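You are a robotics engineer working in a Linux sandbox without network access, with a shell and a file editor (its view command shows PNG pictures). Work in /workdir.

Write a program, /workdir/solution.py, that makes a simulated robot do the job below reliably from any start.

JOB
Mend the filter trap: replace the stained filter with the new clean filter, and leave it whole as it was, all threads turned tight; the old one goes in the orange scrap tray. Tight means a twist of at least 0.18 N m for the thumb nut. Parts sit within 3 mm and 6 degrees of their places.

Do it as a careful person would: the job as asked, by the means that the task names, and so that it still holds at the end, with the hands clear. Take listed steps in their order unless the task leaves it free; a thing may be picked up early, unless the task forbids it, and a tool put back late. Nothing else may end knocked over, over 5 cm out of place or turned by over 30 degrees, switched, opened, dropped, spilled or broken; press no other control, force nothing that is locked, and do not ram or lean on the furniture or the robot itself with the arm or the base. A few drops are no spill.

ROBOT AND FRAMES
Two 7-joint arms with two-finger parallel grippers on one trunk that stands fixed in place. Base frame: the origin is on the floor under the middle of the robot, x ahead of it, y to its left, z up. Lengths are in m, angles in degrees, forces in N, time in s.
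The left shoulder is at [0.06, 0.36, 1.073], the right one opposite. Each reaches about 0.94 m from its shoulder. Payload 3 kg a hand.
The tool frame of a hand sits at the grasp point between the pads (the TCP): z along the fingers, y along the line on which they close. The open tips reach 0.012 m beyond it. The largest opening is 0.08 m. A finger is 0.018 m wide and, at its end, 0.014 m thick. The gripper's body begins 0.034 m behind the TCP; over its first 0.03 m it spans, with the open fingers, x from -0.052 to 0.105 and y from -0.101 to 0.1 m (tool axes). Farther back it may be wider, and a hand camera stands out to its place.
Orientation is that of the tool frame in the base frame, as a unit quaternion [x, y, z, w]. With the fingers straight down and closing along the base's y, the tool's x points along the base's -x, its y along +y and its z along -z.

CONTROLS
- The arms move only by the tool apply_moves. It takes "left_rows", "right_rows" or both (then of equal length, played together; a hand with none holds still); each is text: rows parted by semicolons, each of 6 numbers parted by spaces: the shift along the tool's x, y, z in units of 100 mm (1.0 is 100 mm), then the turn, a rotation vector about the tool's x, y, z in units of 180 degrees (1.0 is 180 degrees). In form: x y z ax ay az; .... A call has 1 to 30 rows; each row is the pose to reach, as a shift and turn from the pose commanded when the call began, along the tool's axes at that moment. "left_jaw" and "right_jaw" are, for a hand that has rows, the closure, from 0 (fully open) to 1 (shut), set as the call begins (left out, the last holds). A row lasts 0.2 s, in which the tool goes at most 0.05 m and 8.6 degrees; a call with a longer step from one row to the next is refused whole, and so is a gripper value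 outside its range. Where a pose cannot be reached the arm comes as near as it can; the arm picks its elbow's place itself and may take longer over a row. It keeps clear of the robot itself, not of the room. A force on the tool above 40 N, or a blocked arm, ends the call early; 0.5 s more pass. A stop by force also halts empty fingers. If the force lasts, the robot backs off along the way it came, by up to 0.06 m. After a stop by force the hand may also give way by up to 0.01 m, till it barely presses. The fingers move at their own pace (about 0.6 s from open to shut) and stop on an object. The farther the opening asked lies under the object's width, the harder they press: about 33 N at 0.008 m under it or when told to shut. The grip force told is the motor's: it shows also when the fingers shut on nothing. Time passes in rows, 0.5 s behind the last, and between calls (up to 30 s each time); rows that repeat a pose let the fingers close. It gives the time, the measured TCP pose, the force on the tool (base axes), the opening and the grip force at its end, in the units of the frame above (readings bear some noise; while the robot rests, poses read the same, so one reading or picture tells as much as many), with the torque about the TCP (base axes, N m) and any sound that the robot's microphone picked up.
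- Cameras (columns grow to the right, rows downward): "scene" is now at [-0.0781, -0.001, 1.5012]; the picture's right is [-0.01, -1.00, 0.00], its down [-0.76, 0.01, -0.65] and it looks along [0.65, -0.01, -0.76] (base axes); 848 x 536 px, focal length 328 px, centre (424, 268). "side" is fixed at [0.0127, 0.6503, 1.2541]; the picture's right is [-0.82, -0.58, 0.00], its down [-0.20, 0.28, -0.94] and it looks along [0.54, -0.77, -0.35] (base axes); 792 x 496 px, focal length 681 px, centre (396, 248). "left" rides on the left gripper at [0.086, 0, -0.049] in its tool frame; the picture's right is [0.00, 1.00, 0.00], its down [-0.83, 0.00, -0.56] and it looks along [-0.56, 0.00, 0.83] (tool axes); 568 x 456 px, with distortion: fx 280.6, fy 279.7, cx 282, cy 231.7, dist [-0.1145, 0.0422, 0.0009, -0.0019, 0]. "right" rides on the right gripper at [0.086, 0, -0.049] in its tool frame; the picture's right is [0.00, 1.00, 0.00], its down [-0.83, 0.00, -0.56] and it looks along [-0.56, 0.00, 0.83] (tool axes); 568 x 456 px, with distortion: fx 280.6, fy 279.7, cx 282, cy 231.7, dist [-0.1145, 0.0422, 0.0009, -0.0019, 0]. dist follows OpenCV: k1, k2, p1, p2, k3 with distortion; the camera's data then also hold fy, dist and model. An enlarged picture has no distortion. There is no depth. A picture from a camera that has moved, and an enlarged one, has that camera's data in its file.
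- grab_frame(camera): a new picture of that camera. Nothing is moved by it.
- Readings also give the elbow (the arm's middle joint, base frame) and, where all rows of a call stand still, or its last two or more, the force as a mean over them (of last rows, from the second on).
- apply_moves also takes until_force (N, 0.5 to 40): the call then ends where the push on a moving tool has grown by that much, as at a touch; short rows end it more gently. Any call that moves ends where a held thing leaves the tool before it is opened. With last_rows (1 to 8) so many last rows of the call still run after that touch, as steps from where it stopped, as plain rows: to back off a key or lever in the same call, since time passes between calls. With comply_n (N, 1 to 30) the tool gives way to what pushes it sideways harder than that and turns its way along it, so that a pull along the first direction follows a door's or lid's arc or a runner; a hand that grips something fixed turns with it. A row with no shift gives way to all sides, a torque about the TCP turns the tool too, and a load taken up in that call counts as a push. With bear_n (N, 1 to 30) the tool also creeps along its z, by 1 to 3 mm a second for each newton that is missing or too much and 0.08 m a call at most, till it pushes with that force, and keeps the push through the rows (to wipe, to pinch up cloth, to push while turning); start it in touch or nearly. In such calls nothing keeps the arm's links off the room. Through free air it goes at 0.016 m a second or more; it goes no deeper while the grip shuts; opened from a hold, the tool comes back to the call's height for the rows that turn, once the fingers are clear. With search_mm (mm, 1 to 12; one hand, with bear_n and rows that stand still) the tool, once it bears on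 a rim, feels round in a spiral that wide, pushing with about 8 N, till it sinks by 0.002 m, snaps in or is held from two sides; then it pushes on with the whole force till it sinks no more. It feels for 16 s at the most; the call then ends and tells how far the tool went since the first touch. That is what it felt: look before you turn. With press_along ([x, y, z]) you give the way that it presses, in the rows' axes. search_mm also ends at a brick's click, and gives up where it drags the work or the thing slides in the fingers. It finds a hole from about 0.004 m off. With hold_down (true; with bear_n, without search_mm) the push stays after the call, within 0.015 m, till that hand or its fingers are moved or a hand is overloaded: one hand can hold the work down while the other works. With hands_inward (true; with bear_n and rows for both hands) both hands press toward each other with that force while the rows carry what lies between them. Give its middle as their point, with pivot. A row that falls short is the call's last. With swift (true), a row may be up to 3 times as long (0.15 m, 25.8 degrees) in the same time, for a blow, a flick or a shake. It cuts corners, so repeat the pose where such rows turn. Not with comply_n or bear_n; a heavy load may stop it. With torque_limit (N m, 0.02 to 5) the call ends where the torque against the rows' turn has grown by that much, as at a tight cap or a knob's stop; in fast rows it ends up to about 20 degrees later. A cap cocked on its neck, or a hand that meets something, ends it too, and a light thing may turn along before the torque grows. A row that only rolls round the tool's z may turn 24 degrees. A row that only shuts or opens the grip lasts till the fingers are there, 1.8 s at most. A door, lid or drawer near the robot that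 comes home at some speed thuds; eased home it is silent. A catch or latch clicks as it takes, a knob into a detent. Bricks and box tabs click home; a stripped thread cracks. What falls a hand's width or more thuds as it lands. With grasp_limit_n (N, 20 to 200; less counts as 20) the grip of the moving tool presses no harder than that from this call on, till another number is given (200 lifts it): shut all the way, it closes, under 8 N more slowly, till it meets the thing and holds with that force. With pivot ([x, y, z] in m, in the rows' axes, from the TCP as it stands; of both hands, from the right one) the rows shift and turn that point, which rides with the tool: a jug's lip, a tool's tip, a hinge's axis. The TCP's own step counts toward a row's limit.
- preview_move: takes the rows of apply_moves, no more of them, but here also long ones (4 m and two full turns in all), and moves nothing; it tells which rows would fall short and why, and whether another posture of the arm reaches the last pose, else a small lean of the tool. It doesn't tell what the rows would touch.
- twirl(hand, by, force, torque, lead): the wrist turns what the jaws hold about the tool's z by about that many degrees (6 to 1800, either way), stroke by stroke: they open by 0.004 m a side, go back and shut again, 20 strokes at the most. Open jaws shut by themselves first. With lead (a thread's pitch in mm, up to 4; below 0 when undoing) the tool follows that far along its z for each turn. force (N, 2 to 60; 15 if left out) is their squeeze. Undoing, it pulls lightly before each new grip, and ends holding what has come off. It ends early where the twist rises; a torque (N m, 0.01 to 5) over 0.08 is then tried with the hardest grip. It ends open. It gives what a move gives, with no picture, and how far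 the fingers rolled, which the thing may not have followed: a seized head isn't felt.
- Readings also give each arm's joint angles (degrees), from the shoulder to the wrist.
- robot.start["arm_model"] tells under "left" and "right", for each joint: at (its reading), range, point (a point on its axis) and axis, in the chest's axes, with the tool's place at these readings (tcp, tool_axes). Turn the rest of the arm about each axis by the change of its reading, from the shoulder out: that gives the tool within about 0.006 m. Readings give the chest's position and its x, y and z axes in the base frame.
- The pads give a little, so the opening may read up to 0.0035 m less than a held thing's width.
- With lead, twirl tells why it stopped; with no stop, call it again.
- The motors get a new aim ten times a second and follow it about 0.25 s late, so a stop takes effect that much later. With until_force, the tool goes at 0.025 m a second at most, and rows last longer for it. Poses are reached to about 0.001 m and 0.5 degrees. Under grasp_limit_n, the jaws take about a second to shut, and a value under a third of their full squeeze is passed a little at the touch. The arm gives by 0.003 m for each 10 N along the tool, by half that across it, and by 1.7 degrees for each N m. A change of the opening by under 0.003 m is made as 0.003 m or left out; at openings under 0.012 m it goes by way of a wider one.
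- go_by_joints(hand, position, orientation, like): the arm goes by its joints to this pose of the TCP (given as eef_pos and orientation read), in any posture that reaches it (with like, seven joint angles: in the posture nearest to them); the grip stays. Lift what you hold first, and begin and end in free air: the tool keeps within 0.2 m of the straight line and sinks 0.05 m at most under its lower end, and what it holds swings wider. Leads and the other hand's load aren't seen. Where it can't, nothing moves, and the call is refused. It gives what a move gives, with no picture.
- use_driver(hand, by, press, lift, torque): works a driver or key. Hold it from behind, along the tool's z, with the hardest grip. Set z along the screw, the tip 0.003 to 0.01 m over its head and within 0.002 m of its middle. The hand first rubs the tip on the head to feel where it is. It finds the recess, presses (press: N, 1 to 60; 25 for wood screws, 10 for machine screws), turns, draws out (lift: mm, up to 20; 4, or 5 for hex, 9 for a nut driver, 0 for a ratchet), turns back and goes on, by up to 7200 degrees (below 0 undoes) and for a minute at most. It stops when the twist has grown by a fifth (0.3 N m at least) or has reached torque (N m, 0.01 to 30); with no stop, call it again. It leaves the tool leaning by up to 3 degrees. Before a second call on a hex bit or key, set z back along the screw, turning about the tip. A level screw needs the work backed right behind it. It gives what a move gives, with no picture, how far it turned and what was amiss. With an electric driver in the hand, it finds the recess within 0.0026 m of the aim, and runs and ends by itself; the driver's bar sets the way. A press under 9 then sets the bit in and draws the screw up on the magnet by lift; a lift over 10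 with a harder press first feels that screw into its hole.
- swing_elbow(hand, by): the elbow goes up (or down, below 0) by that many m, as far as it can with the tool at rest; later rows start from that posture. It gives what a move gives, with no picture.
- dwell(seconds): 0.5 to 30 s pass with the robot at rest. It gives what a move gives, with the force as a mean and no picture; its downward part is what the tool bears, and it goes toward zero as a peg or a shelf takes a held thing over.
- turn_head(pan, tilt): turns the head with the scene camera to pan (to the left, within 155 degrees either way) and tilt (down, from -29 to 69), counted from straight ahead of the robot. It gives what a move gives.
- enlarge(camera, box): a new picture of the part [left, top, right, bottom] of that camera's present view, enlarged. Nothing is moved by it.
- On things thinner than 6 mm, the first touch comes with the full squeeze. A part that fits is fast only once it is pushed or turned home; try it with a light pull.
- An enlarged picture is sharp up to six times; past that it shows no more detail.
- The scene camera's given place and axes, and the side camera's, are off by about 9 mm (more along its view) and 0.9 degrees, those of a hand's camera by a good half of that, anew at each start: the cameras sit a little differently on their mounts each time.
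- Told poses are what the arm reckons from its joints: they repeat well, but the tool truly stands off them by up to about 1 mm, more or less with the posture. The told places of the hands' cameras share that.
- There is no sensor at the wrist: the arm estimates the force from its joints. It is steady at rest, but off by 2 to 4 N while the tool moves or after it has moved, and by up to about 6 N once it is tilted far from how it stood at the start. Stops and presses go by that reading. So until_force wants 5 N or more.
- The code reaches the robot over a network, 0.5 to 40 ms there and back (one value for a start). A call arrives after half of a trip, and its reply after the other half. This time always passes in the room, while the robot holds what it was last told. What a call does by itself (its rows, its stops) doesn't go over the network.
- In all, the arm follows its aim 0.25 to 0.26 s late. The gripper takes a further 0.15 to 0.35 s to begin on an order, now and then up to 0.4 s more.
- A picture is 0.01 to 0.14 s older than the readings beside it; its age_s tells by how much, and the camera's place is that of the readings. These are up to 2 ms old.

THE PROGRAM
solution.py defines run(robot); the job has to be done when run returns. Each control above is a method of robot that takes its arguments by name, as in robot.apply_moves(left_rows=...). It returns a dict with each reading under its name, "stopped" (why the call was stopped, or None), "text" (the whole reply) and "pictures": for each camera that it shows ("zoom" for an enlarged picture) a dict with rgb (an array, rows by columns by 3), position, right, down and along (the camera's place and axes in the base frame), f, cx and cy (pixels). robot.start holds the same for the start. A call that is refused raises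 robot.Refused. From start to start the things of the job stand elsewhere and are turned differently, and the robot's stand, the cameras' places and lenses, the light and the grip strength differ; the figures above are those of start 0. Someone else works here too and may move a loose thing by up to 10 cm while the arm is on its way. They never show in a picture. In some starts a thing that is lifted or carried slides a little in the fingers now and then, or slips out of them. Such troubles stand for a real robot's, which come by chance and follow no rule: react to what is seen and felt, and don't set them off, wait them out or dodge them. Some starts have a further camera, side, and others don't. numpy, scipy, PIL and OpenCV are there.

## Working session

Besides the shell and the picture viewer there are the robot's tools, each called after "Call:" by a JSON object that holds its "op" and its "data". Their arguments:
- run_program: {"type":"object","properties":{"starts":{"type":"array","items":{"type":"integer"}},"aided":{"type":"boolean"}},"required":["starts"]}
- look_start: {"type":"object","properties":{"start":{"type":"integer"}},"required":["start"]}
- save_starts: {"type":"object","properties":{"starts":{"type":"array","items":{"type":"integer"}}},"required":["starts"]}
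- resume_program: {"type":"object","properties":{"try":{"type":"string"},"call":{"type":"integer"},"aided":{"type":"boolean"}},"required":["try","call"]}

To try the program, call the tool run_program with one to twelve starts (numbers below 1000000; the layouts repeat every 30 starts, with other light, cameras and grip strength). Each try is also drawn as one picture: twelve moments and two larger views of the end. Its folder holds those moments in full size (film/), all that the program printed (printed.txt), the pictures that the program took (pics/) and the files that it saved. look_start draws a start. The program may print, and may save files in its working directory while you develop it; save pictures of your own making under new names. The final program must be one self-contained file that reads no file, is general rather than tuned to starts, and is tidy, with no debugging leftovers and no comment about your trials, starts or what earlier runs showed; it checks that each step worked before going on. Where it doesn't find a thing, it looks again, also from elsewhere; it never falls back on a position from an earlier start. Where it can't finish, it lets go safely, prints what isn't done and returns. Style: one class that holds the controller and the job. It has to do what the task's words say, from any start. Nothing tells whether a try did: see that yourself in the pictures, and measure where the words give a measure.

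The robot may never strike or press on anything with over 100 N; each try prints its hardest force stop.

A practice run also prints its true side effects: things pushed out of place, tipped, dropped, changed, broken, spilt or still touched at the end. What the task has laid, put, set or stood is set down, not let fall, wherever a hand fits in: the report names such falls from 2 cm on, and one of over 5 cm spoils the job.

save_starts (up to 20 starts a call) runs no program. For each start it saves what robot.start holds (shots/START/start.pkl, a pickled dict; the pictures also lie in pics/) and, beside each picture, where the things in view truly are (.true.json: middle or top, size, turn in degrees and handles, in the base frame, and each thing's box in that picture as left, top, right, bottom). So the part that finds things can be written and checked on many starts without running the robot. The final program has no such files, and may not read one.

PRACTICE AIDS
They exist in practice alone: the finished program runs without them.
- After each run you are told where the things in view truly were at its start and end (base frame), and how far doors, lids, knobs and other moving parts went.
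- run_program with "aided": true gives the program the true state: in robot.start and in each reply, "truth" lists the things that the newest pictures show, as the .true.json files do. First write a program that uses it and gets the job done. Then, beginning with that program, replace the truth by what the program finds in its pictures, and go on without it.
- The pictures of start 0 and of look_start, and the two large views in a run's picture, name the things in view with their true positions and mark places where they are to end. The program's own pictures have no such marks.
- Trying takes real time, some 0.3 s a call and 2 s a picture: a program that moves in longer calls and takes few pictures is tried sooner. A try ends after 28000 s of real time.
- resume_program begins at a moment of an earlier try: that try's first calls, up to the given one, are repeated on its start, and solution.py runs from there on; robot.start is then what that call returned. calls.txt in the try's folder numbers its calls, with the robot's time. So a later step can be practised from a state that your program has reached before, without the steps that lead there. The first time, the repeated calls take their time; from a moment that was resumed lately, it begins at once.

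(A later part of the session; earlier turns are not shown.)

```bash
cd /workdir; cat > summ.py <<'E'
import json,glob,pickle
for s in range(30):
    d=pickle.load(open(f'shots/{s}/start.pkl','rb'))
    T={}
    for f in glob.glob(f'shots/{s}/pics/*.true.json'):
        for t in json.load(open(f))['things']:
            T[(t['name'],tuple(t.get('centre',t.get('top'))))]=t
    print('---',s,list(d['pictures']),d['left_eef_pos'],d['right_eef_pos'],d['chest position'],d['head pan, tilt'])
    oth=[]
    for (n,c),t in sorted(T.items()):
        if any(k in n for k in('filter','collar','lid','nut','scrap tray')) and 'orange' not in n: print('   ',n,c,t.get('size'),t.get('yaw'),t.get('tilt'),t.get('foot_top_z'))
        else: oth.append(n)
    print('    other',oth)
E
python3 summ.py
```

```text
--- 0 ['scene', 'right', 'left', 'side'] [0.5283, 0.283, 1.0909] [0.6356, -0.2525, 1.1242] [-0.0, 0.0001, 1.073] [-0.7, 49.4]
    clean filter (0.47, 0.057, 0.769) [0.044, 0.044, 0.018] -167.0 0 [0.76, 0.778]
    red collar (0.57, 0.05, 0.803) [0.058, 0.058, 0.014] -90.0 0 [0.796, 0.81]
    scrap tray (0.488, -0.13, 0.774) [0.11, 0.1, 0.028] 81.0 0 [0.76, 0.788]
    thumb nut (0.57, 0.0, 0.826) [0.026, 0.026, 0.016] -90.0 0 [0.818, 0.834]
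    thumb nut (0.57, 0.1, 0.826) [0.026, 0.026, 0.016] -90.0 0 [0.818, 0.834]
    trap lid (0.57, 0.05, 0.825) [0.128, 0.058, 0.03] -90.0 0 [0.81, 0.84]
    other ['batch card', 'bench scale', 'bench scale tare button', 'cleaning spray trigger', 'orange scrap tray', 'sponge', 'vaporiser core']
--- 1 ['scene', 'right', 'left', 'side'] [0.6555, 0.2352, 1.0577] [0.5954, -0.2006, 1.13] [-0.0002, 0.0, 1.0732] [-4.2, 45.1]
    clean filter (0.728, -0.1, 0.769) [0.044, 0.044, 0.018] 69.0 0 [0.76, 0.778]
    red collar (0.72, 0.05, 0.803) [0.058, 0.058, 0.014] -90.0 0 [0.796, 0.81]
    scrap tray (0.61, -0.084, 0.774) [0.11, 0.1, 0.028] 160.0 0 [0.76, 0.788]
    thumb nut (0.72, 0.0, 0.826) [0.026, 0.026, 0.016] -90.0 0 [0.818, 0.834]
    thumb nut (0.72, 0.1, 0.826) [0.026, 0.026, 0.016] -90.0 0 [0.818, 0.834]
    trap lid (0.72, 0.05, 0.825) [0.128, 0.058, 0.03] -90.0 0 [0.81, 0.84]
    other ['batch card', 'bench scale', 'bench scale tare button', 'orange scrap tray', 'rubber stamp']
--- 2 ['scene', 'right', 'left', 'side'] [0.4412, 0.3201, 1.0443] [0.6232, -0.1152, 1.106] [-0.0001, 0.0001, 1.073] [10.7, 44.6]
    clean filter (0.788, 0.063, 0.769) [0.044, 0.044, 0.018] -132.0 0 [0.76, 0.778]
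    red collar (0.67, 0.2, 0.803) [0.058, 0.058, 0.014] -90.0 0 [0.796, 0.81]
    scrap tray (0.656, 0.002, 0.774) [0.11, 0.1, 0.028] 108.0 0 [0.76, 0.788]
    thumb nut (0.67, 0.15, 0.826) [0.026, 0.026, 0.016] -90.0 0 [0.818, 0.834]
    thumb nut (0.67, 0.25, 0.826) [0.026, 0.026, 0.016] -90.0 0 [0.818, 0.834]
    trap lid (0.67, 0.2, 0.825) [0.128, 0.058, 0.03] -90.0 0 [0.81, 0.84]
    other ['bench scale tare button', 'orange scrap tray']
--- 3 ['scene', 'right', 'left', 'side'] [0.4889, 0.1688, 1.044] [0.5205, -0.251, 1.1121] [-0.0002, -0.0002, 1.073] [2.5, 44.7]
    clean filter (0.594, -0.137, 0.769) [0.044, 0.044, 0.018] 111.0 0 [0.76, 0.778]
    red collar (0.72, 0.05, 0.803) [0.058, 0.058, 0.014] -90.0 0 [0.796, 0.81]
    scrap tray (0.754, -0.125, 0.774) [0.11, 0.1, 0.028] -132.0 0 [0.76, 0.788]
    thumb nut (0.72, 0.0, 0.826) [0.026, 0.026, 0.016] -90.0 0 [0.818, 0.834]
    thumb nut (0.72, 0.1, 0.826) [0.026, 0.026, 0.016] -90.0 0 [0.818, 0.834]
    trap lid (0.72, 0.05, 0.825) [0.128, 0.058, 0.03] -90.0 0 [0.81, 0.84]
    other ['bench scale tare button', 'orange scrap tray']
--- 4 ['scene', 'right', 'left', 'side'] [0.621, 0.2976, 1.0528] [0.651, -0.2197, 1.0442] [0.0, -0.0001, 1.073] [9.8, 49.8]
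    clean filter (0.468, 0.072, 0.769) [0.044, 0.044, 0.018] 150.0 0 [0.76, 0.778]
    red collar (0.57, 0.1, 0.803) [0.058, 0.058, 0.014] -90.0 0 [0.796, 0.81]
    scrap tray (0.578, -0.023, 0.777) [0.11, 0.1, 0.028] -110.0 3 [0.76, 0.795]
    thumb nut (0.57, 0.05, 0.826) [0.026, 0.026, 0.016] -90.0 0 [0.818, 0.834]
    thumb nut (0.57, 0.15, 0.826) [0.026, 0.026, 0.016] -90.0 0 [0.818, 0.834]
    trap lid (0.57, 0.1, 0.825) [0.128, 0.058, 0.03] -90.0 0 [0.81, 0.84]
    other ['batch card', 'bench scale', 'bench scale tare button', 'cleaning spray', 'cleaning spray trigger', 'ink pad', 'orange scrap tray', 'rubber stamp', 'sponge', 'vaporiser core']
--- 5 ['scene', 'right', 'left', 'side'] [0.5388, 0.2311, 1.0473] [0.6282, -0.2566, 1.0876] [-0.0, 0.0001, 1.0729] [-2.8, 43.6]
    clean filter (0.603, 0.073, 0.769) [0.044, 0.044, 0.018] 12.0 0 [0.76, 0.778]
    red collar (0.72, 0.05, 0.803) [0.058, 0.058, 0.014] -90.0 0 [0.796, 0.81]
    scrap tray (0.757, -0.138, 0.774) [0.11, 0.1, 0.028] 138.0 0 [0.76, 0.788]
    thumb nut (0.72, 0.0, 0.826) [0.026, 0.026, 0.016] -90.0 0 [0.818, 0.834]
    thumb nut (0.72, 0.1, 0.826) [0.026, 0.026, 0.016] -90.0 0 [0.818, 0.834]
    trap lid (0.72, 0.05, 0.825) [0.128, 0.058, 0.03] -90.0 0 [0.81, 0.84]
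    other ['batch card', 'bench scale tare button', 'orange scrap tray']
--- 6 ['scene', 'right', 'left', 'side'] [0.4653, 0.2858, 1.0574] [0.633, -0.2536, 1.1222] [0.0001, -0.0001, 1.0732] [-0.2, 48.2]
    clean filter (0.686, -0.043, 0.769) [0.044, 0.044, 0.018] 107.0 0 [0.76, 0.778]
    red collar (0.57, 0.1, 0.803) [0.058, 0.058, 0.014] -90.0 0 [0.796, 0.81]
    scrap tray (0.527, -0.053, 0.774) [0.11, 0.1, 0.028] 81.0 0 [0.76, 0.788]
    thumb nut (0.57, 0.05, 0.826) [0.026, 0.026, 0.016] -90.0 0 [0.818, 0.834]
    thumb nut (0.57, 0.15, 0.826) [0.026, 0.026, 0.016] -90.0 0 [0.818, 0.834]
    trap lid (0.57, 0.1, 0.825) [0.128, 0.058, 0.03] -90.0 0 [0.81, 0.84]
    other ['batch card', 'bench scale', 'bench scale tare button', 'cleaning spray trigger', 'orange scrap tray', 'sponge']
--- 7 ['scene', 'right', 'left', 'side'] [0.5827, 0.3721, 1.1061] [0.4052, -0.0666, 1.0882] [-0.0, 0.0, 1.0729] [6.2, 42.4]
    clean filter (0.639, 0.089, 0.769) [0.044, 0.044, 0.018] 12.0 0 [0.76, 0.778]
    red collar (0.72, 0.2, 0.803) [0.058, 0.058, 0.014] -90.0 0 [0.796, 0.81]
    thumb nut (0.72, 0.15, 0.826) [0.026, 0.026, 0.016] -90.0 0 [0.818, 0.834]
    thumb nut (0.72, 0.25, 0.826) [0.026, 0.026, 0.016] -90.0 0 [0.818, 0.834]
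    trap lid (0.72, 0.2, 0.825) [0.128, 0.058, 0.03] -90.0 0 [0.81, 0.84]
    other ['bench scale tare button', 'orange scrap tray']
--- 8 ['scene', 'right', 'left', 'side'] [0.461, 0.2969, 1.0556] [0.4791, -0.0786, 1.0244] [0.0001, 0.0001, 1.073] [3.6, 47.6]
    clean filter (0.506, -0.099, 0.769) [0.044, 0.044, 0.018] 62.0 0 [0.76, 0.778]
    red collar (0.62, 0.15, 0.803) [0.058, 0.058, 0.014] -90.0 0 [0.796, 0.81]
    scrap tray (0.606, -0.04, 0.774) [0.11, 0.1, 0.028] -83.0 0 [0.76, 0.788]
    thumb nut (0.62, 0.1, 0.826) [0.026, 0.026, 0.016] -90.0 0 [0.818, 0.834]
    thumb nut (0.62, 0.2, 0.826) [0.026, 0.026, 0.016] -90.0 0 [0.818, 0.834]
    trap lid (0.62, 0.15, 0.825) [0.128, 0.058, 0.03] -90.0 0 [0.81, 0.84]
    other ['batch card', 'bench scale tare button', 'orange scrap tray']
--- 9 ['scene', 'right', 'left', 'side'] [0.582, 0.3017, 1.0502] [0.651, -0.1652, 1.078] [0.0001, -0.0001, 1.0731] [7.5, 45.5]
    clean filter (0.57, 0.14, 0.769) [0.044, 0.044, 0.018] -169.0 0 [0.76, 0.778]
    red collar (0.67, 0.1, 0.803) [0.058, 0.058, 0.014] -90.0 0 [0.796, 0.81]
    scrap tray (0.656, -0.068, 0.774) [0.11, 0.1, 0.028] 132.0 0 [0.76, 0.788]
    thumb nut (0.67, 0.05, 0.826) [0.026, 0.026, 0.016] -90.0 0 [0.818, 0.834]
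    thumb nut (0.67, 0.15, 0.826) [0.026, 0.026, 0.016] -90.0 0 [0.818, 0.834]
    trap lid (0.67, 0.1, 0.825) [0.128, 0.058, 0.03] -90.0 0 [0.81, 0.84]
    other ['batch card', 'bench scale', 'bench scale tare button', 'orange scrap tray', 'sponge']
--- 10 ['scene', 'right', 'left', 'side'] [0.5982, 0.242, 1.1257] [0.5395, -0.2511, 1.0239] [0.0001, -0.0, 1.073] [-10.8, 51.9]
    clean filter (0.479, 0.016, 0.769) [0.044, 0.044, 0.018] 32.0 0 [0.76, 0.778]
    red collar (0.57, 0.05, 0.803) [0.058, 0.058, 0.014] -90.0 0 [0.796, 0.81]
    scrap tray (0.511, -0.158, 0.774) [0.11, 0.1, 0.028] -178.0 0 [0.76, 0.788]
    thumb nut (0.57, 0.0, 0.826) [0.026, 0.026, 0.016] -90.0 0 [0.818, 0.834]
    thumb nut (0.57, 0.1, 0.826) [0.026, 0.026, 0.016] -90.0 0 [0.818, 0.834]
    trap lid (0.57, 0.05, 0.825) [0.128, 0.058, 0.03] -90.0 0 [0.81, 0.84]
    other ['batch card', 'bench scale', 'bench scale tare button', 'orange scrap tray', 'rubber stamp', 'sponge']
--- 11 ['scene', 'right', 'left', 'side'] [0.5368, 0.272, 1.1023] [0.5598, -0.1826, 1.0326] [-0.0001, 0.0002, 1.0732] [-2.3, 47.3]
    clean filter (0.68, -0.106, 0.769) [0.044, 0.044, 0.018] 153.0 0 [0.76, 0.778]
    red collar (0.62, 0.05, 0.803) [0.058, 0.058, 0.014] -90.0 0 [0.796, 0.81]
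    scrap tray (0.537, -0.166, 0.774) [0.11, 0.1, 0.028] 6.0 0 [0.76, 0.788]
    thumb nut (0.62, 0.0, 0.826) [0.026, 0.026, 0.016] -90.0 0 [0.818, 0.834]
    thumb nut (0.62, 0.1, 0.826) [0.026, 0.026, 0.016] -90.0 0 [0.818, 0.834]
    trap lid (0.62, 0.05, 0.825) [0.128, 0.058, 0.03] -90.0 0 [0.81, 0.84]
    other ['batch card', 'bench scale', 'bench scale tare button', 'ink pad', 'orange scrap tray', 'sponge']
--- 12 ['scene', 'right', 'left', 'side'] [0.5108, 0.3152, 1.1014] [0.6114, -0.2755, 1.1161] [0.0001, 0.0001, 1.073] [6.0, 50.4]
    clean filter (0.453, 0.034, 0.769) [0.044, 0.044, 0.018] 7.0 0 [0.76, 0.778]
    red collar (0.57, 0.05, 0.803) [0.058, 0.058, 0.014] -90.0 0 [0.796, 0.81]
    scrap tray (0.587, -0.076, 0.777) [0.11, 0.1, 0.028] -136.0 3 [0.76, 0.795]
    thumb nut (0.57, 0.0, 0.826) [0.026, 0.026, 0.016] -90.0 0 [0.818, 0.834]
    thumb nut (0.57, 0.1, 0.826) [0.026, 0.026, 0.016] -90.0 0 [0.818, 0.834]
    trap lid (0.57, 0.05, 0.825) [0.128, 0.058, 0.03] -90.0 0 [0.81, 0.84]
    other ['batch card', 'bench scale', 'bench scale tare button', 'cleaning spray trigger', 'orange scrap tray', 'sponge', 'vaporiser core']
--- 13 ['scene', 'right', 'left', 'side'] [0.5326, 0.2212, 1.046] [0.5887, -0.2367, 1.0714] [-0.0001, 0.0, 1.0731] [-6.4, 42.2]
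    clean filter (0.685, -0.112, 0.769) [0.044, 0.044, 0.018] 104.0 0 [0.76, 0.778]
    red collar (0.77, 0.0, 0.803) [0.058, 0.058, 0.014] -90.0 0 [0.796, 0.81]
    scrap tray (0.846, -0.112, 0.777) [0.11, 0.1, 0.028] -95.0 4 [0.76, 0.795]
    thumb nut (0.77, -0.05, 0.826) [0.026, 0.026, 0.016] -90.0 0 [0.818, 0.834]
    thumb nut (0.77, 0.05, 0.826) [0.026, 0.026, 0.016] -90.0 0 [0.818, 0.834]
    trap lid (0.77, 0.0, 0.825) [0.128, 0.058, 0.03] -90.0 0 [0.81, 0.84]
    other ['bench scale tare button', 'orange scrap tray']
--- 14 ['scene', 'right', 'left', 'side'] [0.5512, 0.2215, 1.0496] [0.5671, -0.2206, 1.1294] [0.0002, 0.0, 1.073] [-8.5, 49.9]
    clean filter (0.512, 0.041, 0.769) [0.044, 0.044, 0.018] 53.0 0 [0.76, 0.778]
    red collar (0.62, 0.05, 0.803) [0.058, 0.058, 0.014] -90.0 0 [0.796, 0.81]
    scrap tray (0.589, -0.139, 0.774) [0.11, 0.1, 0.028] 49.0 0 [0.76, 0.788]
    thumb nut (0.62, 0.0, 0.826) [0.026, 0.026, 0.016] -90.0 0 [0.818, 0.834]
    thumb nut (0.62, 0.1, 0.826) [0.026, 0.026, 0.016] -90.0 0 [0.818, 0.834]
    trap lid (0.62, 0.05, 0.825) [0.128, 0.058, 0.03] -90.0 0 [0.81, 0.84]
    other ['batch card', 'bench scale', 'bench scale tare button', 'orange scrap tray', 'rubber stamp']
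--- 15 ['scene', 'right', 'left', 'side'] [0.5096, 0.319, 1.027] [0.5764, -0.1485, 1.0558] [0.0, -0.0002, 1.0732] [6.4, 45.6]
    clean filter (0.551, 0.167, 0.769) [0.044, 0.044, 0.018] -154.0 0 [0.76, 0.778]
    red collar (0.67, 0.15, 0.803) [0.058, 0.058, 0.014] -90.0 0 [0.796, 0.81]
    scrap tray (0.61, -0.034, 0.774) [0.11, 0.1, 0.028] 155.0 0 [0.76, 0.788]
    thumb nut (0.67, 0.1, 0.826) [0.026, 0.026, 0.016] -90.0 0 [0.818, 0.834]
    thumb nut (0.67, 0.2, 0.826) [0.026, 0.026, 0.016] -90.0 0 [0.818, 0.834]
    trap lid (0.67, 0.15, 0.825) [0.128, 0.058, 0.03] -90.0 0 [0.81, 0.84]
    other ['batch card', 'bench scale', 'bench scale tare button', 'orange scrap tray']
--- 16 ['scene', 'right', 'left', 'side'] [0.5598, 0.3194, 1.0978] [0.5677, -0.1479, 1.0808] [0.0002, 0.0001, 1.0732] [5.8, 47.3]
    clean filter (0.549, -0.044, 0.769) [0.044, 0.044, 0.018] -14.0 0 [0.76, 0.778]
    red collar (0.67, 0.1, 0.803) [0.058, 0.058, 0.014] -90.0 0 [0.796, 0.81]
    scrap tray (0.706, -0.106, 0.774) [0.11, 0.1, 0.028] -70.0 0 [0.76, 0.788]
    thumb nut (0.67, 0.05, 0.826) [0.026, 0.026, 0.016] -90.0 0 [0.818, 0.834]
    thumb nut (0.67, 0.15, 0.826) [0.026, 0.026, 0.016] -90.0 0 [0.818, 0.834]
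    trap lid (0.67, 0.1, 0.825) [0.128, 0.058, 0.03] -90.0 0 [0.81, 0.84]
    other ['batch card', 'bench scale', 'bench scale tare button', 'orange scrap tray']
--- 17 ['scene', 'right', 'left', 'side'] [0.5167, 0.3987, 1.1046] [0.4075, -0.0502, 1.0621] [-0.0, 0.0002, 1.0731] [5.6, 45.0]
    clean filter (0.552, 0.081, 0.769) [0.044, 0.044, 0.018] 147.0 0 [0.76, 0.778]
    red collar (0.67, 0.15, 0.803) [0.058, 0.058, 0.014] -90.0 0 [0.796, 0.81]
    scrap tray (0.69, 0.004, 0.774) [0.11, 0.1, 0.028] -29.0 0 [0.76, 0.788]
    thumb nut (0.67, 0.1, 0.826) [0.026, 0.026, 0.016] -90.0 0 [0.818, 0.834]
    thumb nut (0.67, 0.2, 0.826) [0.026, 0.026, 0.016] -90.0 0 [0.818, 0.834]
    trap lid (0.67, 0.15, 0.825) [0.128, 0.058, 0.03] -90.0 0 [0.81, 0.84]
    other ['bench scale tare button', 'orange scrap tray']
--- 18 ['scene', 'right', 'left', 'side'] [0.5052, 0.283, 1.0982] [0.5434, -0.1226, 1.0778] [0.0, -0.0001, 1.0731] [1.4, 46.5]
    clean filter (0.7, -0.088, 0.769) [0.044, 0.044, 0.018] 23.0 0 [0.76, 0.778]
    red collar (0.72, 0.15, 0.803) [0.058, 0.058, 0.014] -90.0 0 [0.796, 0.81]
    scrap tray (0.606, 0.21, 0.777) [0.11, 0.1, 0.028] -143.0 2 [0.76, 0.794]
    thumb nut (0.72, 0.1, 0.826) [0.026, 0.026, 0.016] -90.0 0 [0.818, 0.834]
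    thumb nut (0.72, 0.2, 0.826) [0.026, 0.026, 0.016] -90.0 0 [0.818, 0.834]
    trap lid (0.72, 0.15, 0.825) [0.128, 0.058, 0.03] -90.0 0 [0.81, 0.84]
    other ['orange scrap tray']
--- 19 ['scene', 'right', 'left', 'side'] [0.5116, 0.334, 1.1232] [0.5093, -0.0893, 1.076] [-0.0, -0.0001, 1.073] [0.1, 46.1]
    clean filter (0.546, 0.026, 0.769) [0.044, 0.044, 0.018] 24.0 0 [0.76, 0.778]
    red collar (0.67, 0.15, 0.803) [0.058, 0.058, 0.014] -90.0 0 [0.796, 0.81]
    scrap tray (0.684, -0.029, 0.774) [0.11, 0.1, 0.028] -154.0 0 [0.76, 0.788]
    thumb nut (0.67, 0.1, 0.826) [0.026, 0.026, 0.016] -90.0 0 [0.818, 0.834]
    thumb nut (0.67, 0.2, 0.826) [0.026, 0.026, 0.016] -90.0 0 [0.818, 0.834]
    trap lid (0.67, 0.15, 0.825) [0.128, 0.058, 0.03] -90.0 0 [0.81, 0.84]
    other ['bench scale tare button', 'orange scrap tray']
--- 20 ['scene', 'right', 'left', 'side'] [0.4971, 0.3281, 1.0409] [0.5306, -0.125, 1.0477] [0.0001, -0.0002, 1.073] [6.8, 45.3]
    clean filter (0.556, 0.155, 0.769) [0.044, 0.044, 0.018] 146.0 0 [0.76, 0.778]
    red collar (0.67, 0.1, 0.803) [0.058, 0.058, 0.014] -90.0 0 [0.796, 0.81]
    scrap tray (0.641, -0.058, 0.774) [0.11, 0.1, 0.028] 138.0 0 [0.76, 0.788]
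    thumb nut (0.67, 0.05, 0.826) [0.026, 0.026, 0.016] -90.0 0 [0.818, 0.834]
    thumb nut (0.67, 0.15, 0.826) [0.026, 0.026, 0.016] -90.0 0 [0.818, 0.834]
    trap lid (0.67, 0.1, 0.825) [0.128, 0.058, 0.03] -90.0 0 [0.81, 0.84]
    other ['batch card', 'bench scale tare button', 'orange scrap tray']
--- 21 ['scene', 'right', 'left', 'side'] [0.4978, 0.3237, 1.0868] [0.6545, -0.1397, 1.0243] [-0.0001, 0.0002, 1.073] [6.4, 50.3]
    clean filter (0.415, -0.021, 0.769) [0.044, 0.044, 0.018] 42.0 0 [0.76, 0.778]
    red collar (0.57, 0.2, 0.803) [0.058, 0.058, 0.014] -90.0 0 [0.796, 0.81]
    scrap tray (0.591, 0.004, 0.774) [0.11, 0.1, 0.028] -25.0 0 [0.76, 0.788]
    thumb nut (0.57, 0.15, 0.826) [0.026, 0.026, 0.016] -90.0 0 [0.818, 0.834]
    thumb nut (0.57, 0.25, 0.826) [0.026, 0.026, 0.016] -90.0 0 [0.818, 0.834]
    trap lid (0.57, 0.2, 0.825) [0.128, 0.058, 0.03] -90.0 0 [0.81, 0.84]
    other ['batch card', 'bench scale', 'bench scale tare button', 'cleaning spray', 'cleaning spray trigger', 'ink pad', 'orange scrap tray', 'sponge']
--- 22 ['scene', 'right', 'left', 'side'] [0.5775, 0.3197, 1.1248] [0.5411, -0.1478, 1.1258] [-0.0001, 0.0001, 1.0729] [1.5, 45.4]
    clean filter (0.54, 0.071, 0.769) [0.044, 0.044, 0.018] 131.0 0 [0.76, 0.778]
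    red collar (0.67, 0.1, 0.803) [0.058, 0.058, 0.014] -90.0 0 [0.796, 0.81]
    scrap tray (0.595, -0.068, 0.774) [0.11, 0.1, 0.028] -18.0 0 [0.76, 0.788]
    thumb nut (0.67, 0.05, 0.826) [0.026, 0.026, 0.016] -90.0 0 [0.818, 0.834]
    thumb nut (0.67, 0.15, 0.826) [0.026, 0.026, 0.016] -90.0 0 [0.818, 0.834]
    trap lid (0.67, 0.1, 0.825) [0.128, 0.058, 0.03] -90.0 0 [0.81, 0.84]
    other ['bench scale tare button', 'orange scrap tray']
--- 23 ['scene', 'right', 'left', 'side'] [0.5933, 0.2103, 1.0223] [0.597, -0.277, 1.1154] [0.0, 0.0002, 1.0731] [-3.2, 42.4]
    clean filter (0.65, -0.153, 0.769) [0.044, 0.044, 0.018] -143.0 0 [0.76, 0.778]
    red collar (0.77, 0.05, 0.803) [0.058, 0.058, 0.014] -90.0 0 [0.796, 0.81]
    scrap tray (0.811, -0.152, 0.774) [0.11, 0.1, 0.028] 178.0 0 [0.76, 0.788]
    thumb nut (0.77, 0.0, 0.826) [0.026, 0.026, 0.016] -90.0 0 [0.818, 0.834]
    thumb nut (0.77, 0.1, 0.826) [0.026, 0.026, 0.016] -90.0 0 [0.818, 0.834]
    trap lid (0.77, 0.05, 0.825) [0.128, 0.058, 0.03] -90.0 0 [0.81, 0.84]
    other ['batch card', 'bench scale tare button', 'orange scrap tray']
--- 24 ['scene', 'right', 'left', 'side'] [0.5557, 0.2593, 1.0698] [0.5521, -0.2545, 1.0661] [-0.0001, 0.0001, 1.073] [1.0, 49.7]
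    clean filter (0.46, 0.043, 0.769) [0.044, 0.044, 0.018] 112.0 0 [0.76, 0.778]
    red collar (0.57, 0.05, 0.803) [0.058, 0.058, 0.014] -90.0 0 [0.796, 0.81]
    scrap tray (0.565, -0.148, 0.774) [0.11, 0.1, 0.028] 173.0 0 [0.76, 0.788]
    thumb nut (0.57, 0.0, 0.826) [0.026, 0.026, 0.016] -90.0 0 [0.818, 0.834]
    thumb nut (0.57, 0.1, 0.826) [0.026, 0.026, 0.016] -90.0 0 [0.818, 0.834]
    trap lid (0.57, 0.05, 0.825) [0.128, 0.058, 0.03] -90.0 0 [0.81, 0.84]
    other ['batch card', 'bench scale', 'bench scale tare button', 'orange scrap tray', 'rubber stamp', 'sponge', 'vaporiser core']
--- 25 ['scene', 'right', 'left', 'side'] [0.5095, 0.3322, 1.0667] [0.6004, -0.2552, 1.0302] [-0.0001, 0.0, 1.073] [4.6, 42.0]
    clean filter (0.683, 0.045, 0.769) [0.044, 0.044, 0.018] 71.0 0 [0.76, 0.778]
    red collar (0.77, 0.1, 0.803) [0.058, 0.058, 0.014] -90.0 0 [0.796, 0.81]
    scrap tray (0.703, -0.083, 0.774) [0.11, 0.1, 0.028] 124.0 0 [0.76, 0.788]
    thumb nut (0.77, 0.05, 0.826) [0.026, 0.026, 0.016] -90.0 0 [0.818, 0.834]
    thumb nut (0.77, 0.15, 0.826) [0.026, 0.026, 0.016] -90.0 0 [0.818, 0.834]
    trap lid (0.77, 0.1, 0.825) [0.128, 0.058, 0.03] -90.0 0 [0.81, 0.84]
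    other ['orange scrap tray']
--- 26 ['scene', 'right', 'left', 'side'] [0.5539, 0.135, 1.1296] [0.4735, -0.2121, 1.0346] [-0.0, 0.0001, 1.0729] [-2.7, 45.3]
    clean filter (0.557, -0.221, 0.769) [0.044, 0.044, 0.018] -8.0 0 [0.76, 0.778]
    red collar (0.67, 0.0, 0.803) [0.058, 0.058, 0.014] -90.0 0 [0.796, 0.81]
    scrap tray (0.681, -0.199, 0.774) [0.11, 0.1, 0.028] 180.0 0 [0.76, 0.788]
    thumb nut (0.67, -0.05, 0.826) [0.026, 0.026, 0.016] -90.0 0 [0.818, 0.834]
    thumb nut (0.67, 0.05, 0.826) [0.026, 0.026, 0.016] -90.0 0 [0.818, 0.834]
    trap lid (0.67, 0.0, 0.825) [0.128, 0.058, 0.03] -90.0 0 [0.81, 0.84]
    other ['bench scale tare button', 'orange scrap tray']
--- 27 ['scene', 'right', 'left', 'side'] [0.5548, 0.3944, 1.0831] [0.4083, -0.0394, 1.0723] [-0.0, 0.0002, 1.073] [8.0, 48.4]
    clean filter (0.466, -0.029, 0.769) [0.044, 0.044, 0.018] -36.0 0 [0.76, 0.778]
    red collar (0.62, 0.2, 0.803) [0.058, 0.058, 0.014] -90.0 0 [0.796, 0.81]
    scrap tray (0.582, 0.045, 0.774) [0.11, 0.1, 0.028] 70.0 0 [0.76, 0.788]
    thumb nut (0.62, 0.15, 0.826) [0.026, 0.026, 0.016] -90.0 0 [0.818, 0.834]
    thumb nut (0.62, 0.25, 0.826) [0.026, 0.026, 0.016] -90.0 0 [0.818, 0.834]
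    trap lid (0.62, 0.2, 0.825) [0.128, 0.058, 0.03] -90.0 0 [0.81, 0.84]
    other ['batch card', 'bench scale', 'bench scale tare button', 'orange scrap tray']
--- 28 ['scene', 'right', 'left', 'side'] [0.524, 0.2229, 1.0262] [0.5992, -0.2131, 1.0873] [0.0, 0.0, 1.073] [0.7, 41.7]
    clean filter (0.677, -0.075, 0.769) [0.044, 0.044, 0.018] 137.0 0 [0.76, 0.778]
    red collar (0.77, 0.05, 0.803) [0.058, 0.058, 0.014] -90.0 0 [0.796, 0.81]
    scrap tray (0.848, -0.135, 0.774) [0.11, 0.1, 0.028] 45.0 0 [0.76, 0.788]
    thumb nut (0.77, 0.0, 0.826) [0.026, 0.026, 0.016] -90.0 0 [0.818, 0.834]
    thumb nut (0.77, 0.1, 0.826) [0.026, 0.026, 0.016] -90.0 0 [0.818, 0.834]
    trap lid (0.77, 0.05, 0.825) [0.128, 0.058, 0.03] -90.0 0 [0.81, 0.84]
    other ['bench scale tare button', 'orange scrap tray']
--- 29 ['scene', 'right', 'left', 'side'] [0.5224, 0.1759, 1.1054] [0.5234, -0.2178, 1.1158] [0.0001, 0.0, 1.0731] [-5.4, 45.6]
    clean filter (0.557, 0.054, 0.769) [0.044, 0.044, 0.018] 90.0 0 [0.76, 0.778]
    red collar (0.67, 0.0, 0.803) [0.058, 0.058, 0.014] -90.0 0 [0.796, 0.81]
    scrap tray (0.748, -0.162, 0.774) [0.11, 0.1, 0.028] -20.0 0 [0.76, 0.788]
    thumb nut (0.67, -0.05, 0.826) [0.026, 0.026, 0.016] -90.0 0 [0.818, 0.834]
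    thumb nut (0.67, 0.05, 0.826) [0.026, 0.026, 0.016] -90.0 0 [0.818, 0.834]
    trap lid (0.67, 0.0, 0.825) [0.128, 0.058, 0.03] -90.0 0 [0.81, 0.84]
    other ['bench scale tare button', 'orange scrap tray']
```

```bash
cd /workdir; mkdir -p v; cat > mont.py <<'E'
import pickle,cv2,numpy as np,sys
def load(s): return pickle.load(open(f'shots/{s}/start.pkl','rb'))
def mont(ims,cols):
    h=max(i.shape[0] for i in ims); w=max(i.shape[1] for i in ims)
    rows=(len(ims)+cols-1)//cols
    M=np.zeros((rows*h,cols*w,3),np.uint8)
    for k,i in enumerate(ims): M[k//cols*h:k//cols*h+i.shape[0],k%cols*w:k%cols*w+i.shape[1]]=i
    return M
if __name__=='__main__':
    ims=[]
    for s in range(12):
        im=load(s)['pictures']['scene']['rgb'][130:350,240:600]
        im=cv2.resize(im,None,fx=1.5,fy=1.5,interpolation=cv2.INTER_CUBIC); cv2.putText(im,str(s),(5,20),0,.7,(255,255,0),2); ims.append(im)
    cv2.imwrite('v/m.png',mont(ims,3)[...,::-1])
    im=load(0)['pictures']['side']['rgb'][280:496,130:500]
    cv2.imwrite('v/m2.png',cv2.resize(im,None,fx=4,fy=4,interpolation=cv2.INTER_CUBIC)[...,::-1])
E
python3 mont.py
```

```text
(no output)
```

View /workdir/v/m.png

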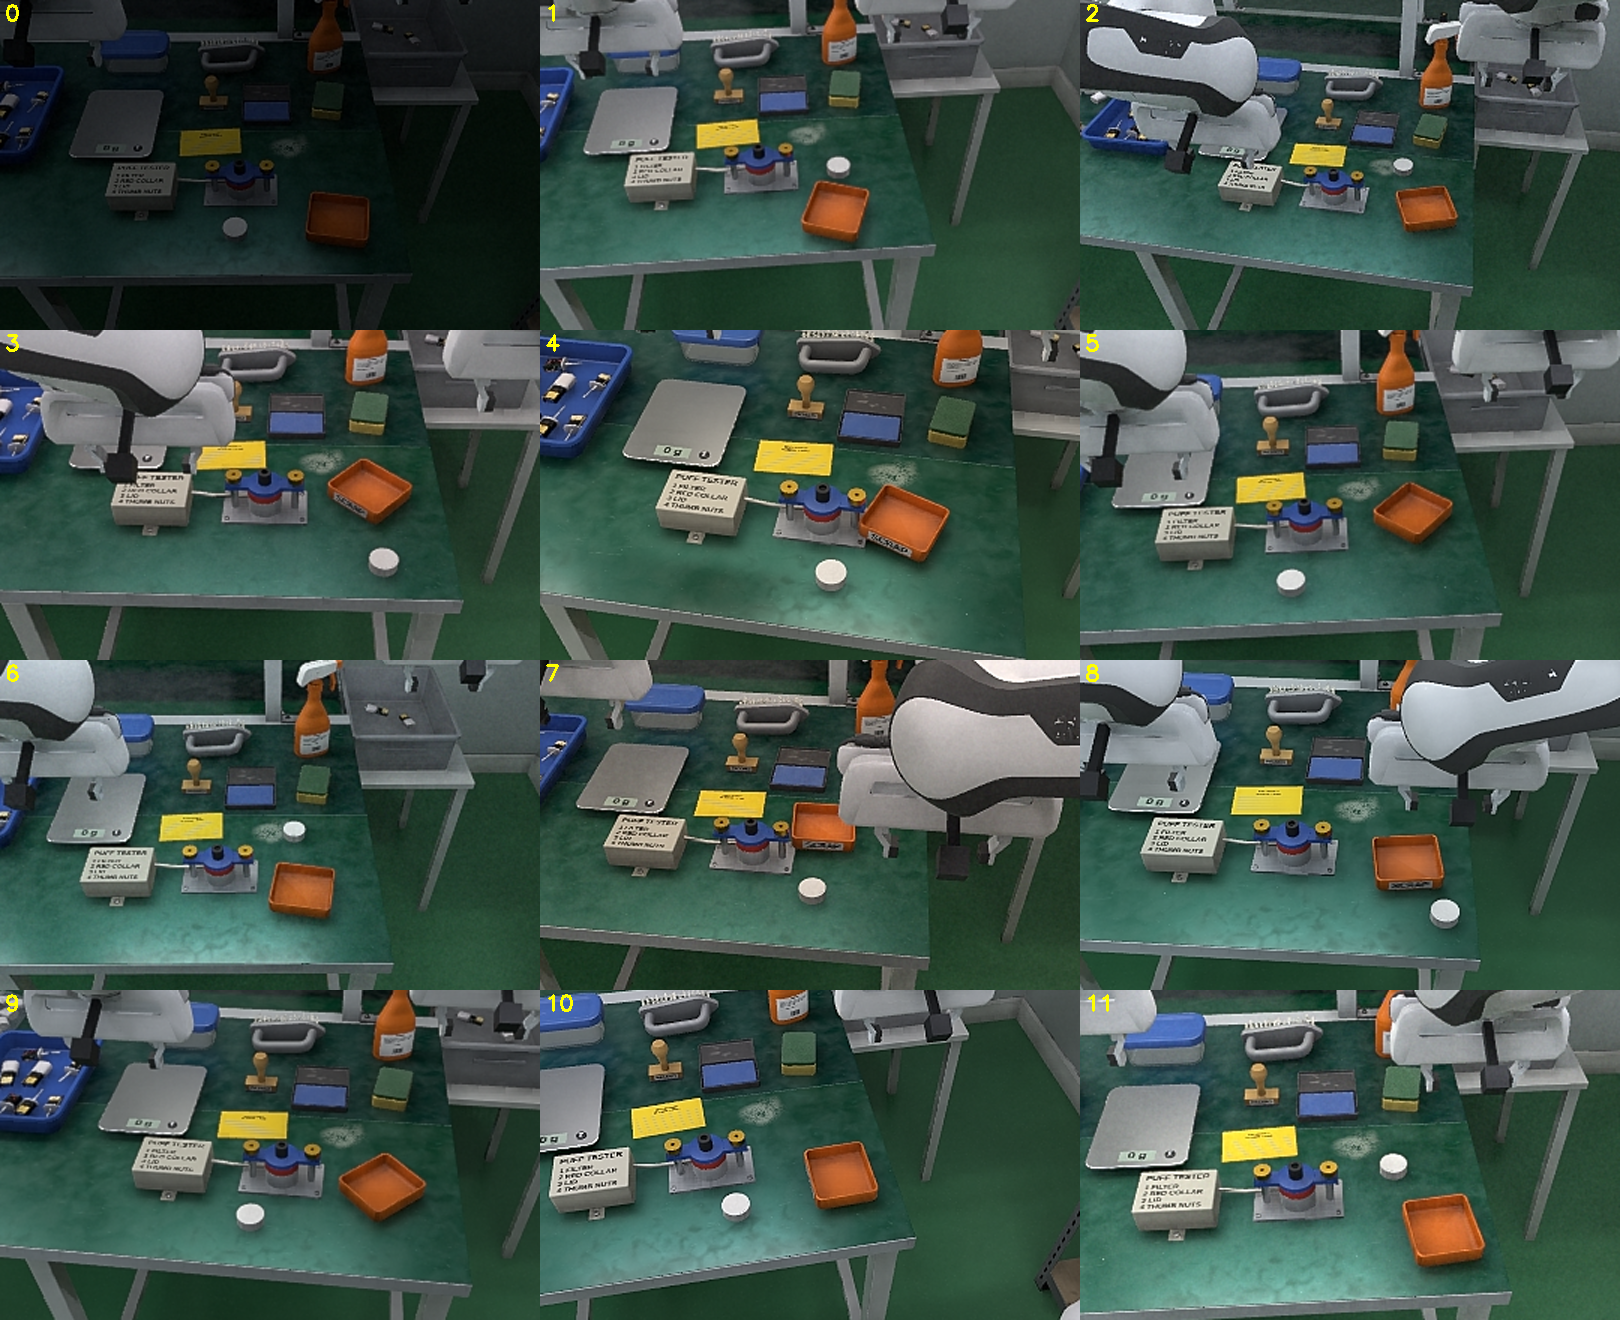

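View /workdir/v/m2.png

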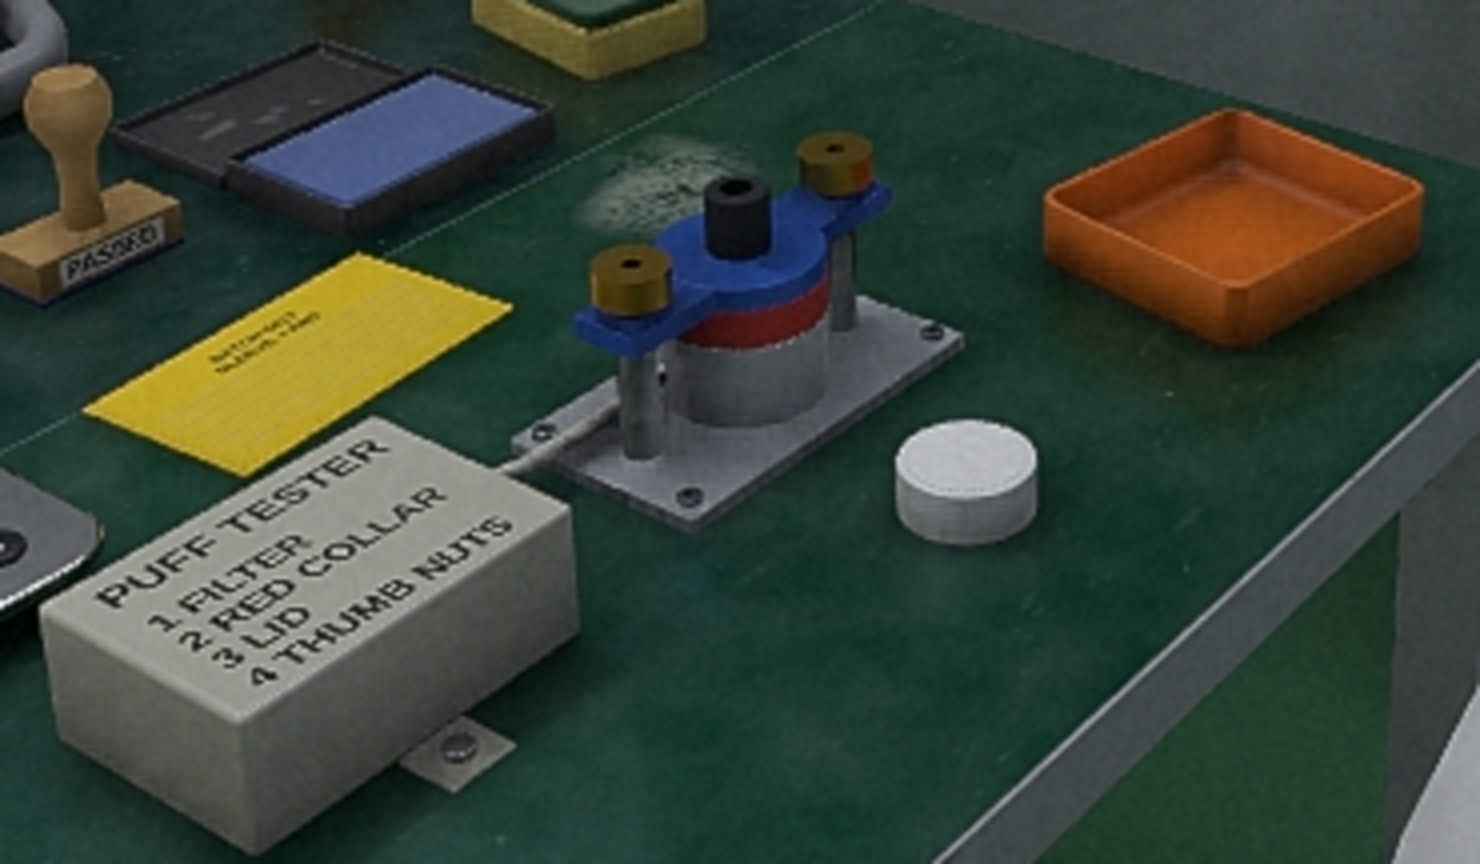

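```bash
cd /workdir; cat > devlib.py <<'E'
import numpy as np, cv2, pickle, os, time
from scipy.spatial.transform import Rotation as Rot
np.set_printoptions(precision=4, suppress=True, linewidth=160)
DOWN = Rot.from_quat([0,1,0,0])
def down(yaw=0, ):
    return Rot.from_euler('z', yaw, degrees=True)*DOWN
class Dev:
    def __init__(s, robot):
        s.r=robot; s.last=robot.start; s.n=0; s.truth=robot.start.get('truth')
    def call(s,name,**k):
        t0=time.time()
        o=getattr(s.r,name)(**k)
        if 'left_eef_pos' in o: s.last=o
        if o.get('truth'): s.truth=o['truth']
        s.dt=time.time()-t0
        return o
    def pose(s,h):
        return np.array(s.last[h+'_eef_pos']), Rot.from_quat(s.last[h+'_orientation'])
    def rows(s,h,p,R,step=0.04,ang=8,hold=0):
        p0,R0=s.pose(h)
        d=R0.inv().apply(np.array(p)-p0); v=(R0.inv()*R).as_rotvec(degrees=True)
        n=int(max(1,np.ceil(np.linalg.norm(d)/step),np.ceil(np.linalg.norm(v)/ang)))
        rows=[np.r_[d*10*(i+1)/n, v/180*(i+1)/n] for i in range(n)]
        rows+= [rows[-1]]*hold
        return ';'.join(' '.join('%.5f'%x for x in r) for r in rows)
    def move(s,h,p,R=None,jaw=None,step=0.04,ang=8,hold=0,**k):
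        if R is None: R=s.pose(h)[1]
        a={h+'_rows':s.rows(h,p,R,step,ang,hold)}
        if jaw is not None: a[h+'_jaw']=jaw
        o=s.call('apply_moves',**a,**k)
        q,Q=s.pose(h)
        print('move',h,np.array(p),'err',(q-p)*1000,(Q*R.inv()).as_rotvec(degrees=True).round(2),'F',o[h+'_ft_force'],'T',o[h+'_wrist_torque'],'open',o[h+'_opening'],o[h+'_finger_force'],'stop',o['stopped'],'t',o['t'],'pics',list(o.get('pictures',{})),'dt %.1f'%s.dt)
        return o
    def jaw(s,h,j,n=1,**k):
        o=s.call('apply_moves',**{h+'_rows':';'.join(['0 0 0 0 0 0']*n),h+'_jaw':j},**k)
        print('jaw',h,j,'pos',o[h+'_eef_pos'],'F',o[h+'_ft_force'],'T',o[h+'_wrist_torque'],'open',o[h+'_opening'],o[h+'_finger_force'],'stop',o['stopped'],'t',o['t'])
        return o
    def snap(s,cam,name,box=None):
        o=s.call('enlarge',camera=cam,box=box) if box else s.call('grab_frame',camera=cam)
        pic=o['pictures']['zoom' if box else cam]
        cv2.imwrite(name+'.png',pic['rgb'][...,::-1])
        pickle.dump(dict(pic=pic,last={k:v for k,v in s.last.items() if k!='pictures'},truth=s.truth),open(name+'.pkl','wb'))
        print('snap',name,pic['rgb'].shape,{k:v for k,v in pic.items() if k!='rgb'},list(o.keys()) if s.n==0 else '','dt %.1f'%s.dt); s.n+=1
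        return pic
    def thing(s,name):
        return [t for t in s.truth if t['name']==name]
def project(pic,P):
    d=np.array(P)-pic['position']
    x,y,z=d@pic['right'],d@pic['down'],d@pic['along']
    x,y=x/z,y/z
    if 'dist' in pic:
        k1,k2,p1,p2,k3=pic['dist']; r2=x*x+y*y; g=1+k1*r2+k2*r2*r2+k3*r2**3
        x,y=x*g+2*p1*x*y+p2*(r2+2*x*x), y*g+p1*(r2+2*y*y)+2*p2*x*y
    return np.stack([pic['cx']+pic['f']*x,pic['cy']+pic.get('fy',pic['f'])*y],-1)
E
cat > exp.py <<'E'
def run(robot):
    d=Dev(robot)
    print(os.getcwd(), os.listdir('.'), dir(robot))
    print(robot.start['truth'])
    c=np.array([0.57,0.05,0.826])
    o=d.move('left',c+[0,0,0.10],down(0))
    print(o['text'])
    p=d.snap('left','a1')
    u=project(p,c)
    d.snap('left','a1z',[int(u[0]-140),int(u[1]-110),int(u[0]+140),int(u[1]+110)])
    o=d.move('left',c+[0,0.05,0.04],down(0))
    p=d.snap('left','a2')
    u=project(p,c+[0,0.05,0])
    o=d.call('enlarge',camera='left',box=[int(u[0]-60),int(u[1]-60),int(u[0]+60),int(u[1]+60)])
    print(o['text'])
    d.snap('left','a2z',[int(u[0]-60),int(u[1]-60),int(u[0]+60),int(u[1]+60)])
    o=d.move('left',c+[0,0.05,0.04],down(0))
    o=d.move('left',c+[0,0.05,0.04],down(0))
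    p=d.snap('side','s1')
    u=project(p,c-[0,0,0.02])
    d.snap('side','s1z',[int(u[0]-70),int(u[1]-60),int(u[0]+70),int(u[1]+60)])
    print(robot.preview_move(left_rows='-2 0 0 0 0 0; -4 0 0 0 0 0'))
E
cat devlib.py exp.py > solution.py
```

```text
(no output)
```

Call:
{"op": "run_program", "data": {"starts": [0], "aided": true}}

```text
start 0: the program ran to its end; ended at 5 s after 12 calls; force stops 0; side effects: none; picture: runs/003_start0/film.png
truly, at the start (base frame, m): clean filter middle [0.47, 0.057, 0.769], turned -167.0 degrees; red collar middle [0.57, 0.05, 0.803], turned -90.0 degrees; trap lid middle [0.57, 0.05, 0.825], turned -90.0 degrees; thumb nut middle [0.57, 0.1, 0.826], turned -90.0 degrees; thumb nut middle [0.57, 0.0, 0.826], turned -90.0 degrees; orange scrap tray top [0.488, -0.13, 0.764], turned 81.0 degrees; bench scale tare button middle [0.674, 0.265, 0.779], slid to -0.0 (shut 0.0, open 0.002); bench scale middle [0.76, 0.32, 0.769], turned -90.0 degrees; scrap tray middle [0.488, -0.13, 0.774], turned 81.0 degrees; cleaning spray trigger middle [0.99, -0.179, 0.94], turned to -0.0 degrees (shut 0.0, open 20.0); batch card middle [0.71, 0.12, 0.761], turned -86.0 degrees; sponge middle [0.83, -0.14, 0.776]; vaporiser core middle [0.708, 0.513, 0.772], turned -86.0 degrees
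truly, at the end (base frame, m): clean filter middle [0.47, 0.057, 0.769], turned -167.0 degrees; red collar middle [0.57, 0.05, 0.803], turned -90.0 degrees; trap lid middle [0.57, 0.05, 0.825], turned -90.0 degrees; thumb nut middle [0.57, 0.1, 0.826], turned -90.0 degrees; thumb nut middle [0.57, 0.0, 0.826], turned -90.0 degrees; orange scrap tray top [0.488, -0.13, 0.764], turned 81.0 degrees; batch card middle [0.71, 0.12, 0.761], turned -86.0 degrees; bench scale tare button middle [0.674, 0.265, 0.779], slid to -0.0 (shut 0.0, open 0.002); scrap tray middle [0.488, -0.13, 0.774], turned 81.0 degrees; rubber stamp middle [0.83, 0.12, 0.799], turned -90.0 degrees; ink pad middle [0.835, 0.0, 0.768], turned -90.0 degrees; bench scale middle [0.76, 0.32, 0.769], turned -90.0 degrees; sponge middle [0.83, -0.14, 0.776]; cleaning spray trigger middle [0.99, -0.179, 0.94], turned to -0.0 degrees (shut 0.0, open 20.0); bench brush middle [0.99, 0.085, 0.786], turned -90.0 degrees
truly, parts that move: bench scale tare button slides from 0 (shut) to 2 (open) mm: -0 at the start, -0 to -0 on the way, -0 at the end; cleaning spray trigger turns from 0 (shut) to 20 (open) degrees: -0 at the start, -0 to -0 on the way, -0 at the end
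rees; no clear posture reaches the last pose from here)', 'left hand would fall short': 'row 2 (row 2: the arm is stretched; short by 0.146 m and 0.0 degrees; no clear posture reaches the last pose from here)', 'truth': [{'name': 'clean filter', 'centre': [0.47, 0.057, 0.769], 'size': [0.044, 0.044, 0.018], 'yaw': -167.0, 'tilt': 0, 'foot_top_z': [0.76, 0.778]}, {'name': 'red collar', 'centre': [0.57, 0.05, 0.803], 'size': [0.058, 0.058, 0.014], 'yaw': -90.0, 'tilt': 0, 'foot_top_z': [0.796, 0.81]}, {'name': 'trap lid', 'centre': [0.57, 0.05, 0.825], 'size': [0.128, 0.058, 0.03], 'yaw': -90.0, 'tilt': 0, 'foot_top_z': [0.81, 0.84]}, {'name': 'thumb nut', 'centre': [0.57, 0.1, 0.826], 'size': [0.026, 0.026, 0.016], 'yaw': -90.0, 'tilt': 0, 'foot_top_z': [0.818, 0.834]}, {'name': 'thumb nut', 'centre': [0.57, 0.0, 0.826], 'size': [0.026, 0.026, 0.016], 'yaw': -90.0, 'tilt': 0, 'foot_top_z': [0.818, 0.834]}, {'name': 'orange scrap tray', 'top': [0.488, -0.13, 0.764], 'size': [0.104, 0.094], 'yaw': 81.0}, {'name': 'batch card', 'centre': [0.71, 0.12, 0.761], 'size': [0.127, 0.076, 0.002], 'yaw': -86.0, 'tilt': 0, 'foot_top_z': [0.759, 0.763]}, {'name': 'bench scale tare button', 'centre': [0.674, 0.265, 0.779], 'handles': [[0.674, 0.265, 0.781]], 'moves': 'slides', 'axis': [0.0, 0.0, -1.0], 'now': -0.0, 'shut_open': [0.0, 0.002]}, {'name': 'scrap tray', 'centre': [0.488, -0.13, 0.774], 'size': [0.11, 0.1, 0.028], 'yaw': 81.0, 'tilt': 0, 'foot_top_z': [0.76, 0.788]}, {'name': 'rubber stamp', 'centre': [0.83, 0.12, 0.799], 'size': [0.062, 0.03, 0.078], 'yaw': -90.0, 'tilt': 0, 'foot_top_z': [0.76, 0.838]}, {'name': 'ink pad', 'centre': [0.835, 0.0, 0.768], 'size': [0.11, 0.144, 0.016], 'yaw': -90.0, 'tilt': 0, 'foot_top_z': [0.76, 0.776]}, {'name': 'bench scale', 'centre': [0.76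, 0.32, 0.769], 'size': [0.17, 0.22, 0.018], 'yaw': -90.0, 'tilt': 0, 'foot_top_z': [0.76, 0.778]}, {'name': 'sponge', 'centre': [0.83, -0.14, 0.776], 'corners': [[0.879, -0.118, 0.777], [0.791, -0.103, 0.763], [0.781, -0.162, 0.777], [0.869, -0.177, 0.789]], 'top_z': 0.792}, {'name': 'cleaning spray trigger', 'centre': [0.99, -0.179, 0.94], 'handles': [[0.993, -0.185, 0.935]], 'moves': 'turns', 'axis': [0.94, 0.34, 0.0], 'pivot': [0.989, -0.175, 0.963], 'now': -0.0, 'shut_open': [0.0, 20.0]}, {'name': 'bench brush', 'centre': [0.99, 0.085, 0.786], 'size': [0.163, 0.063, 0.084], 'yaw': -90.0, 'tilt': 106, 'foot_top_z': [0.739, 0.833], 'handles': [[0.958, 0.094, 0.776]]}], 'pictures': {}}
```

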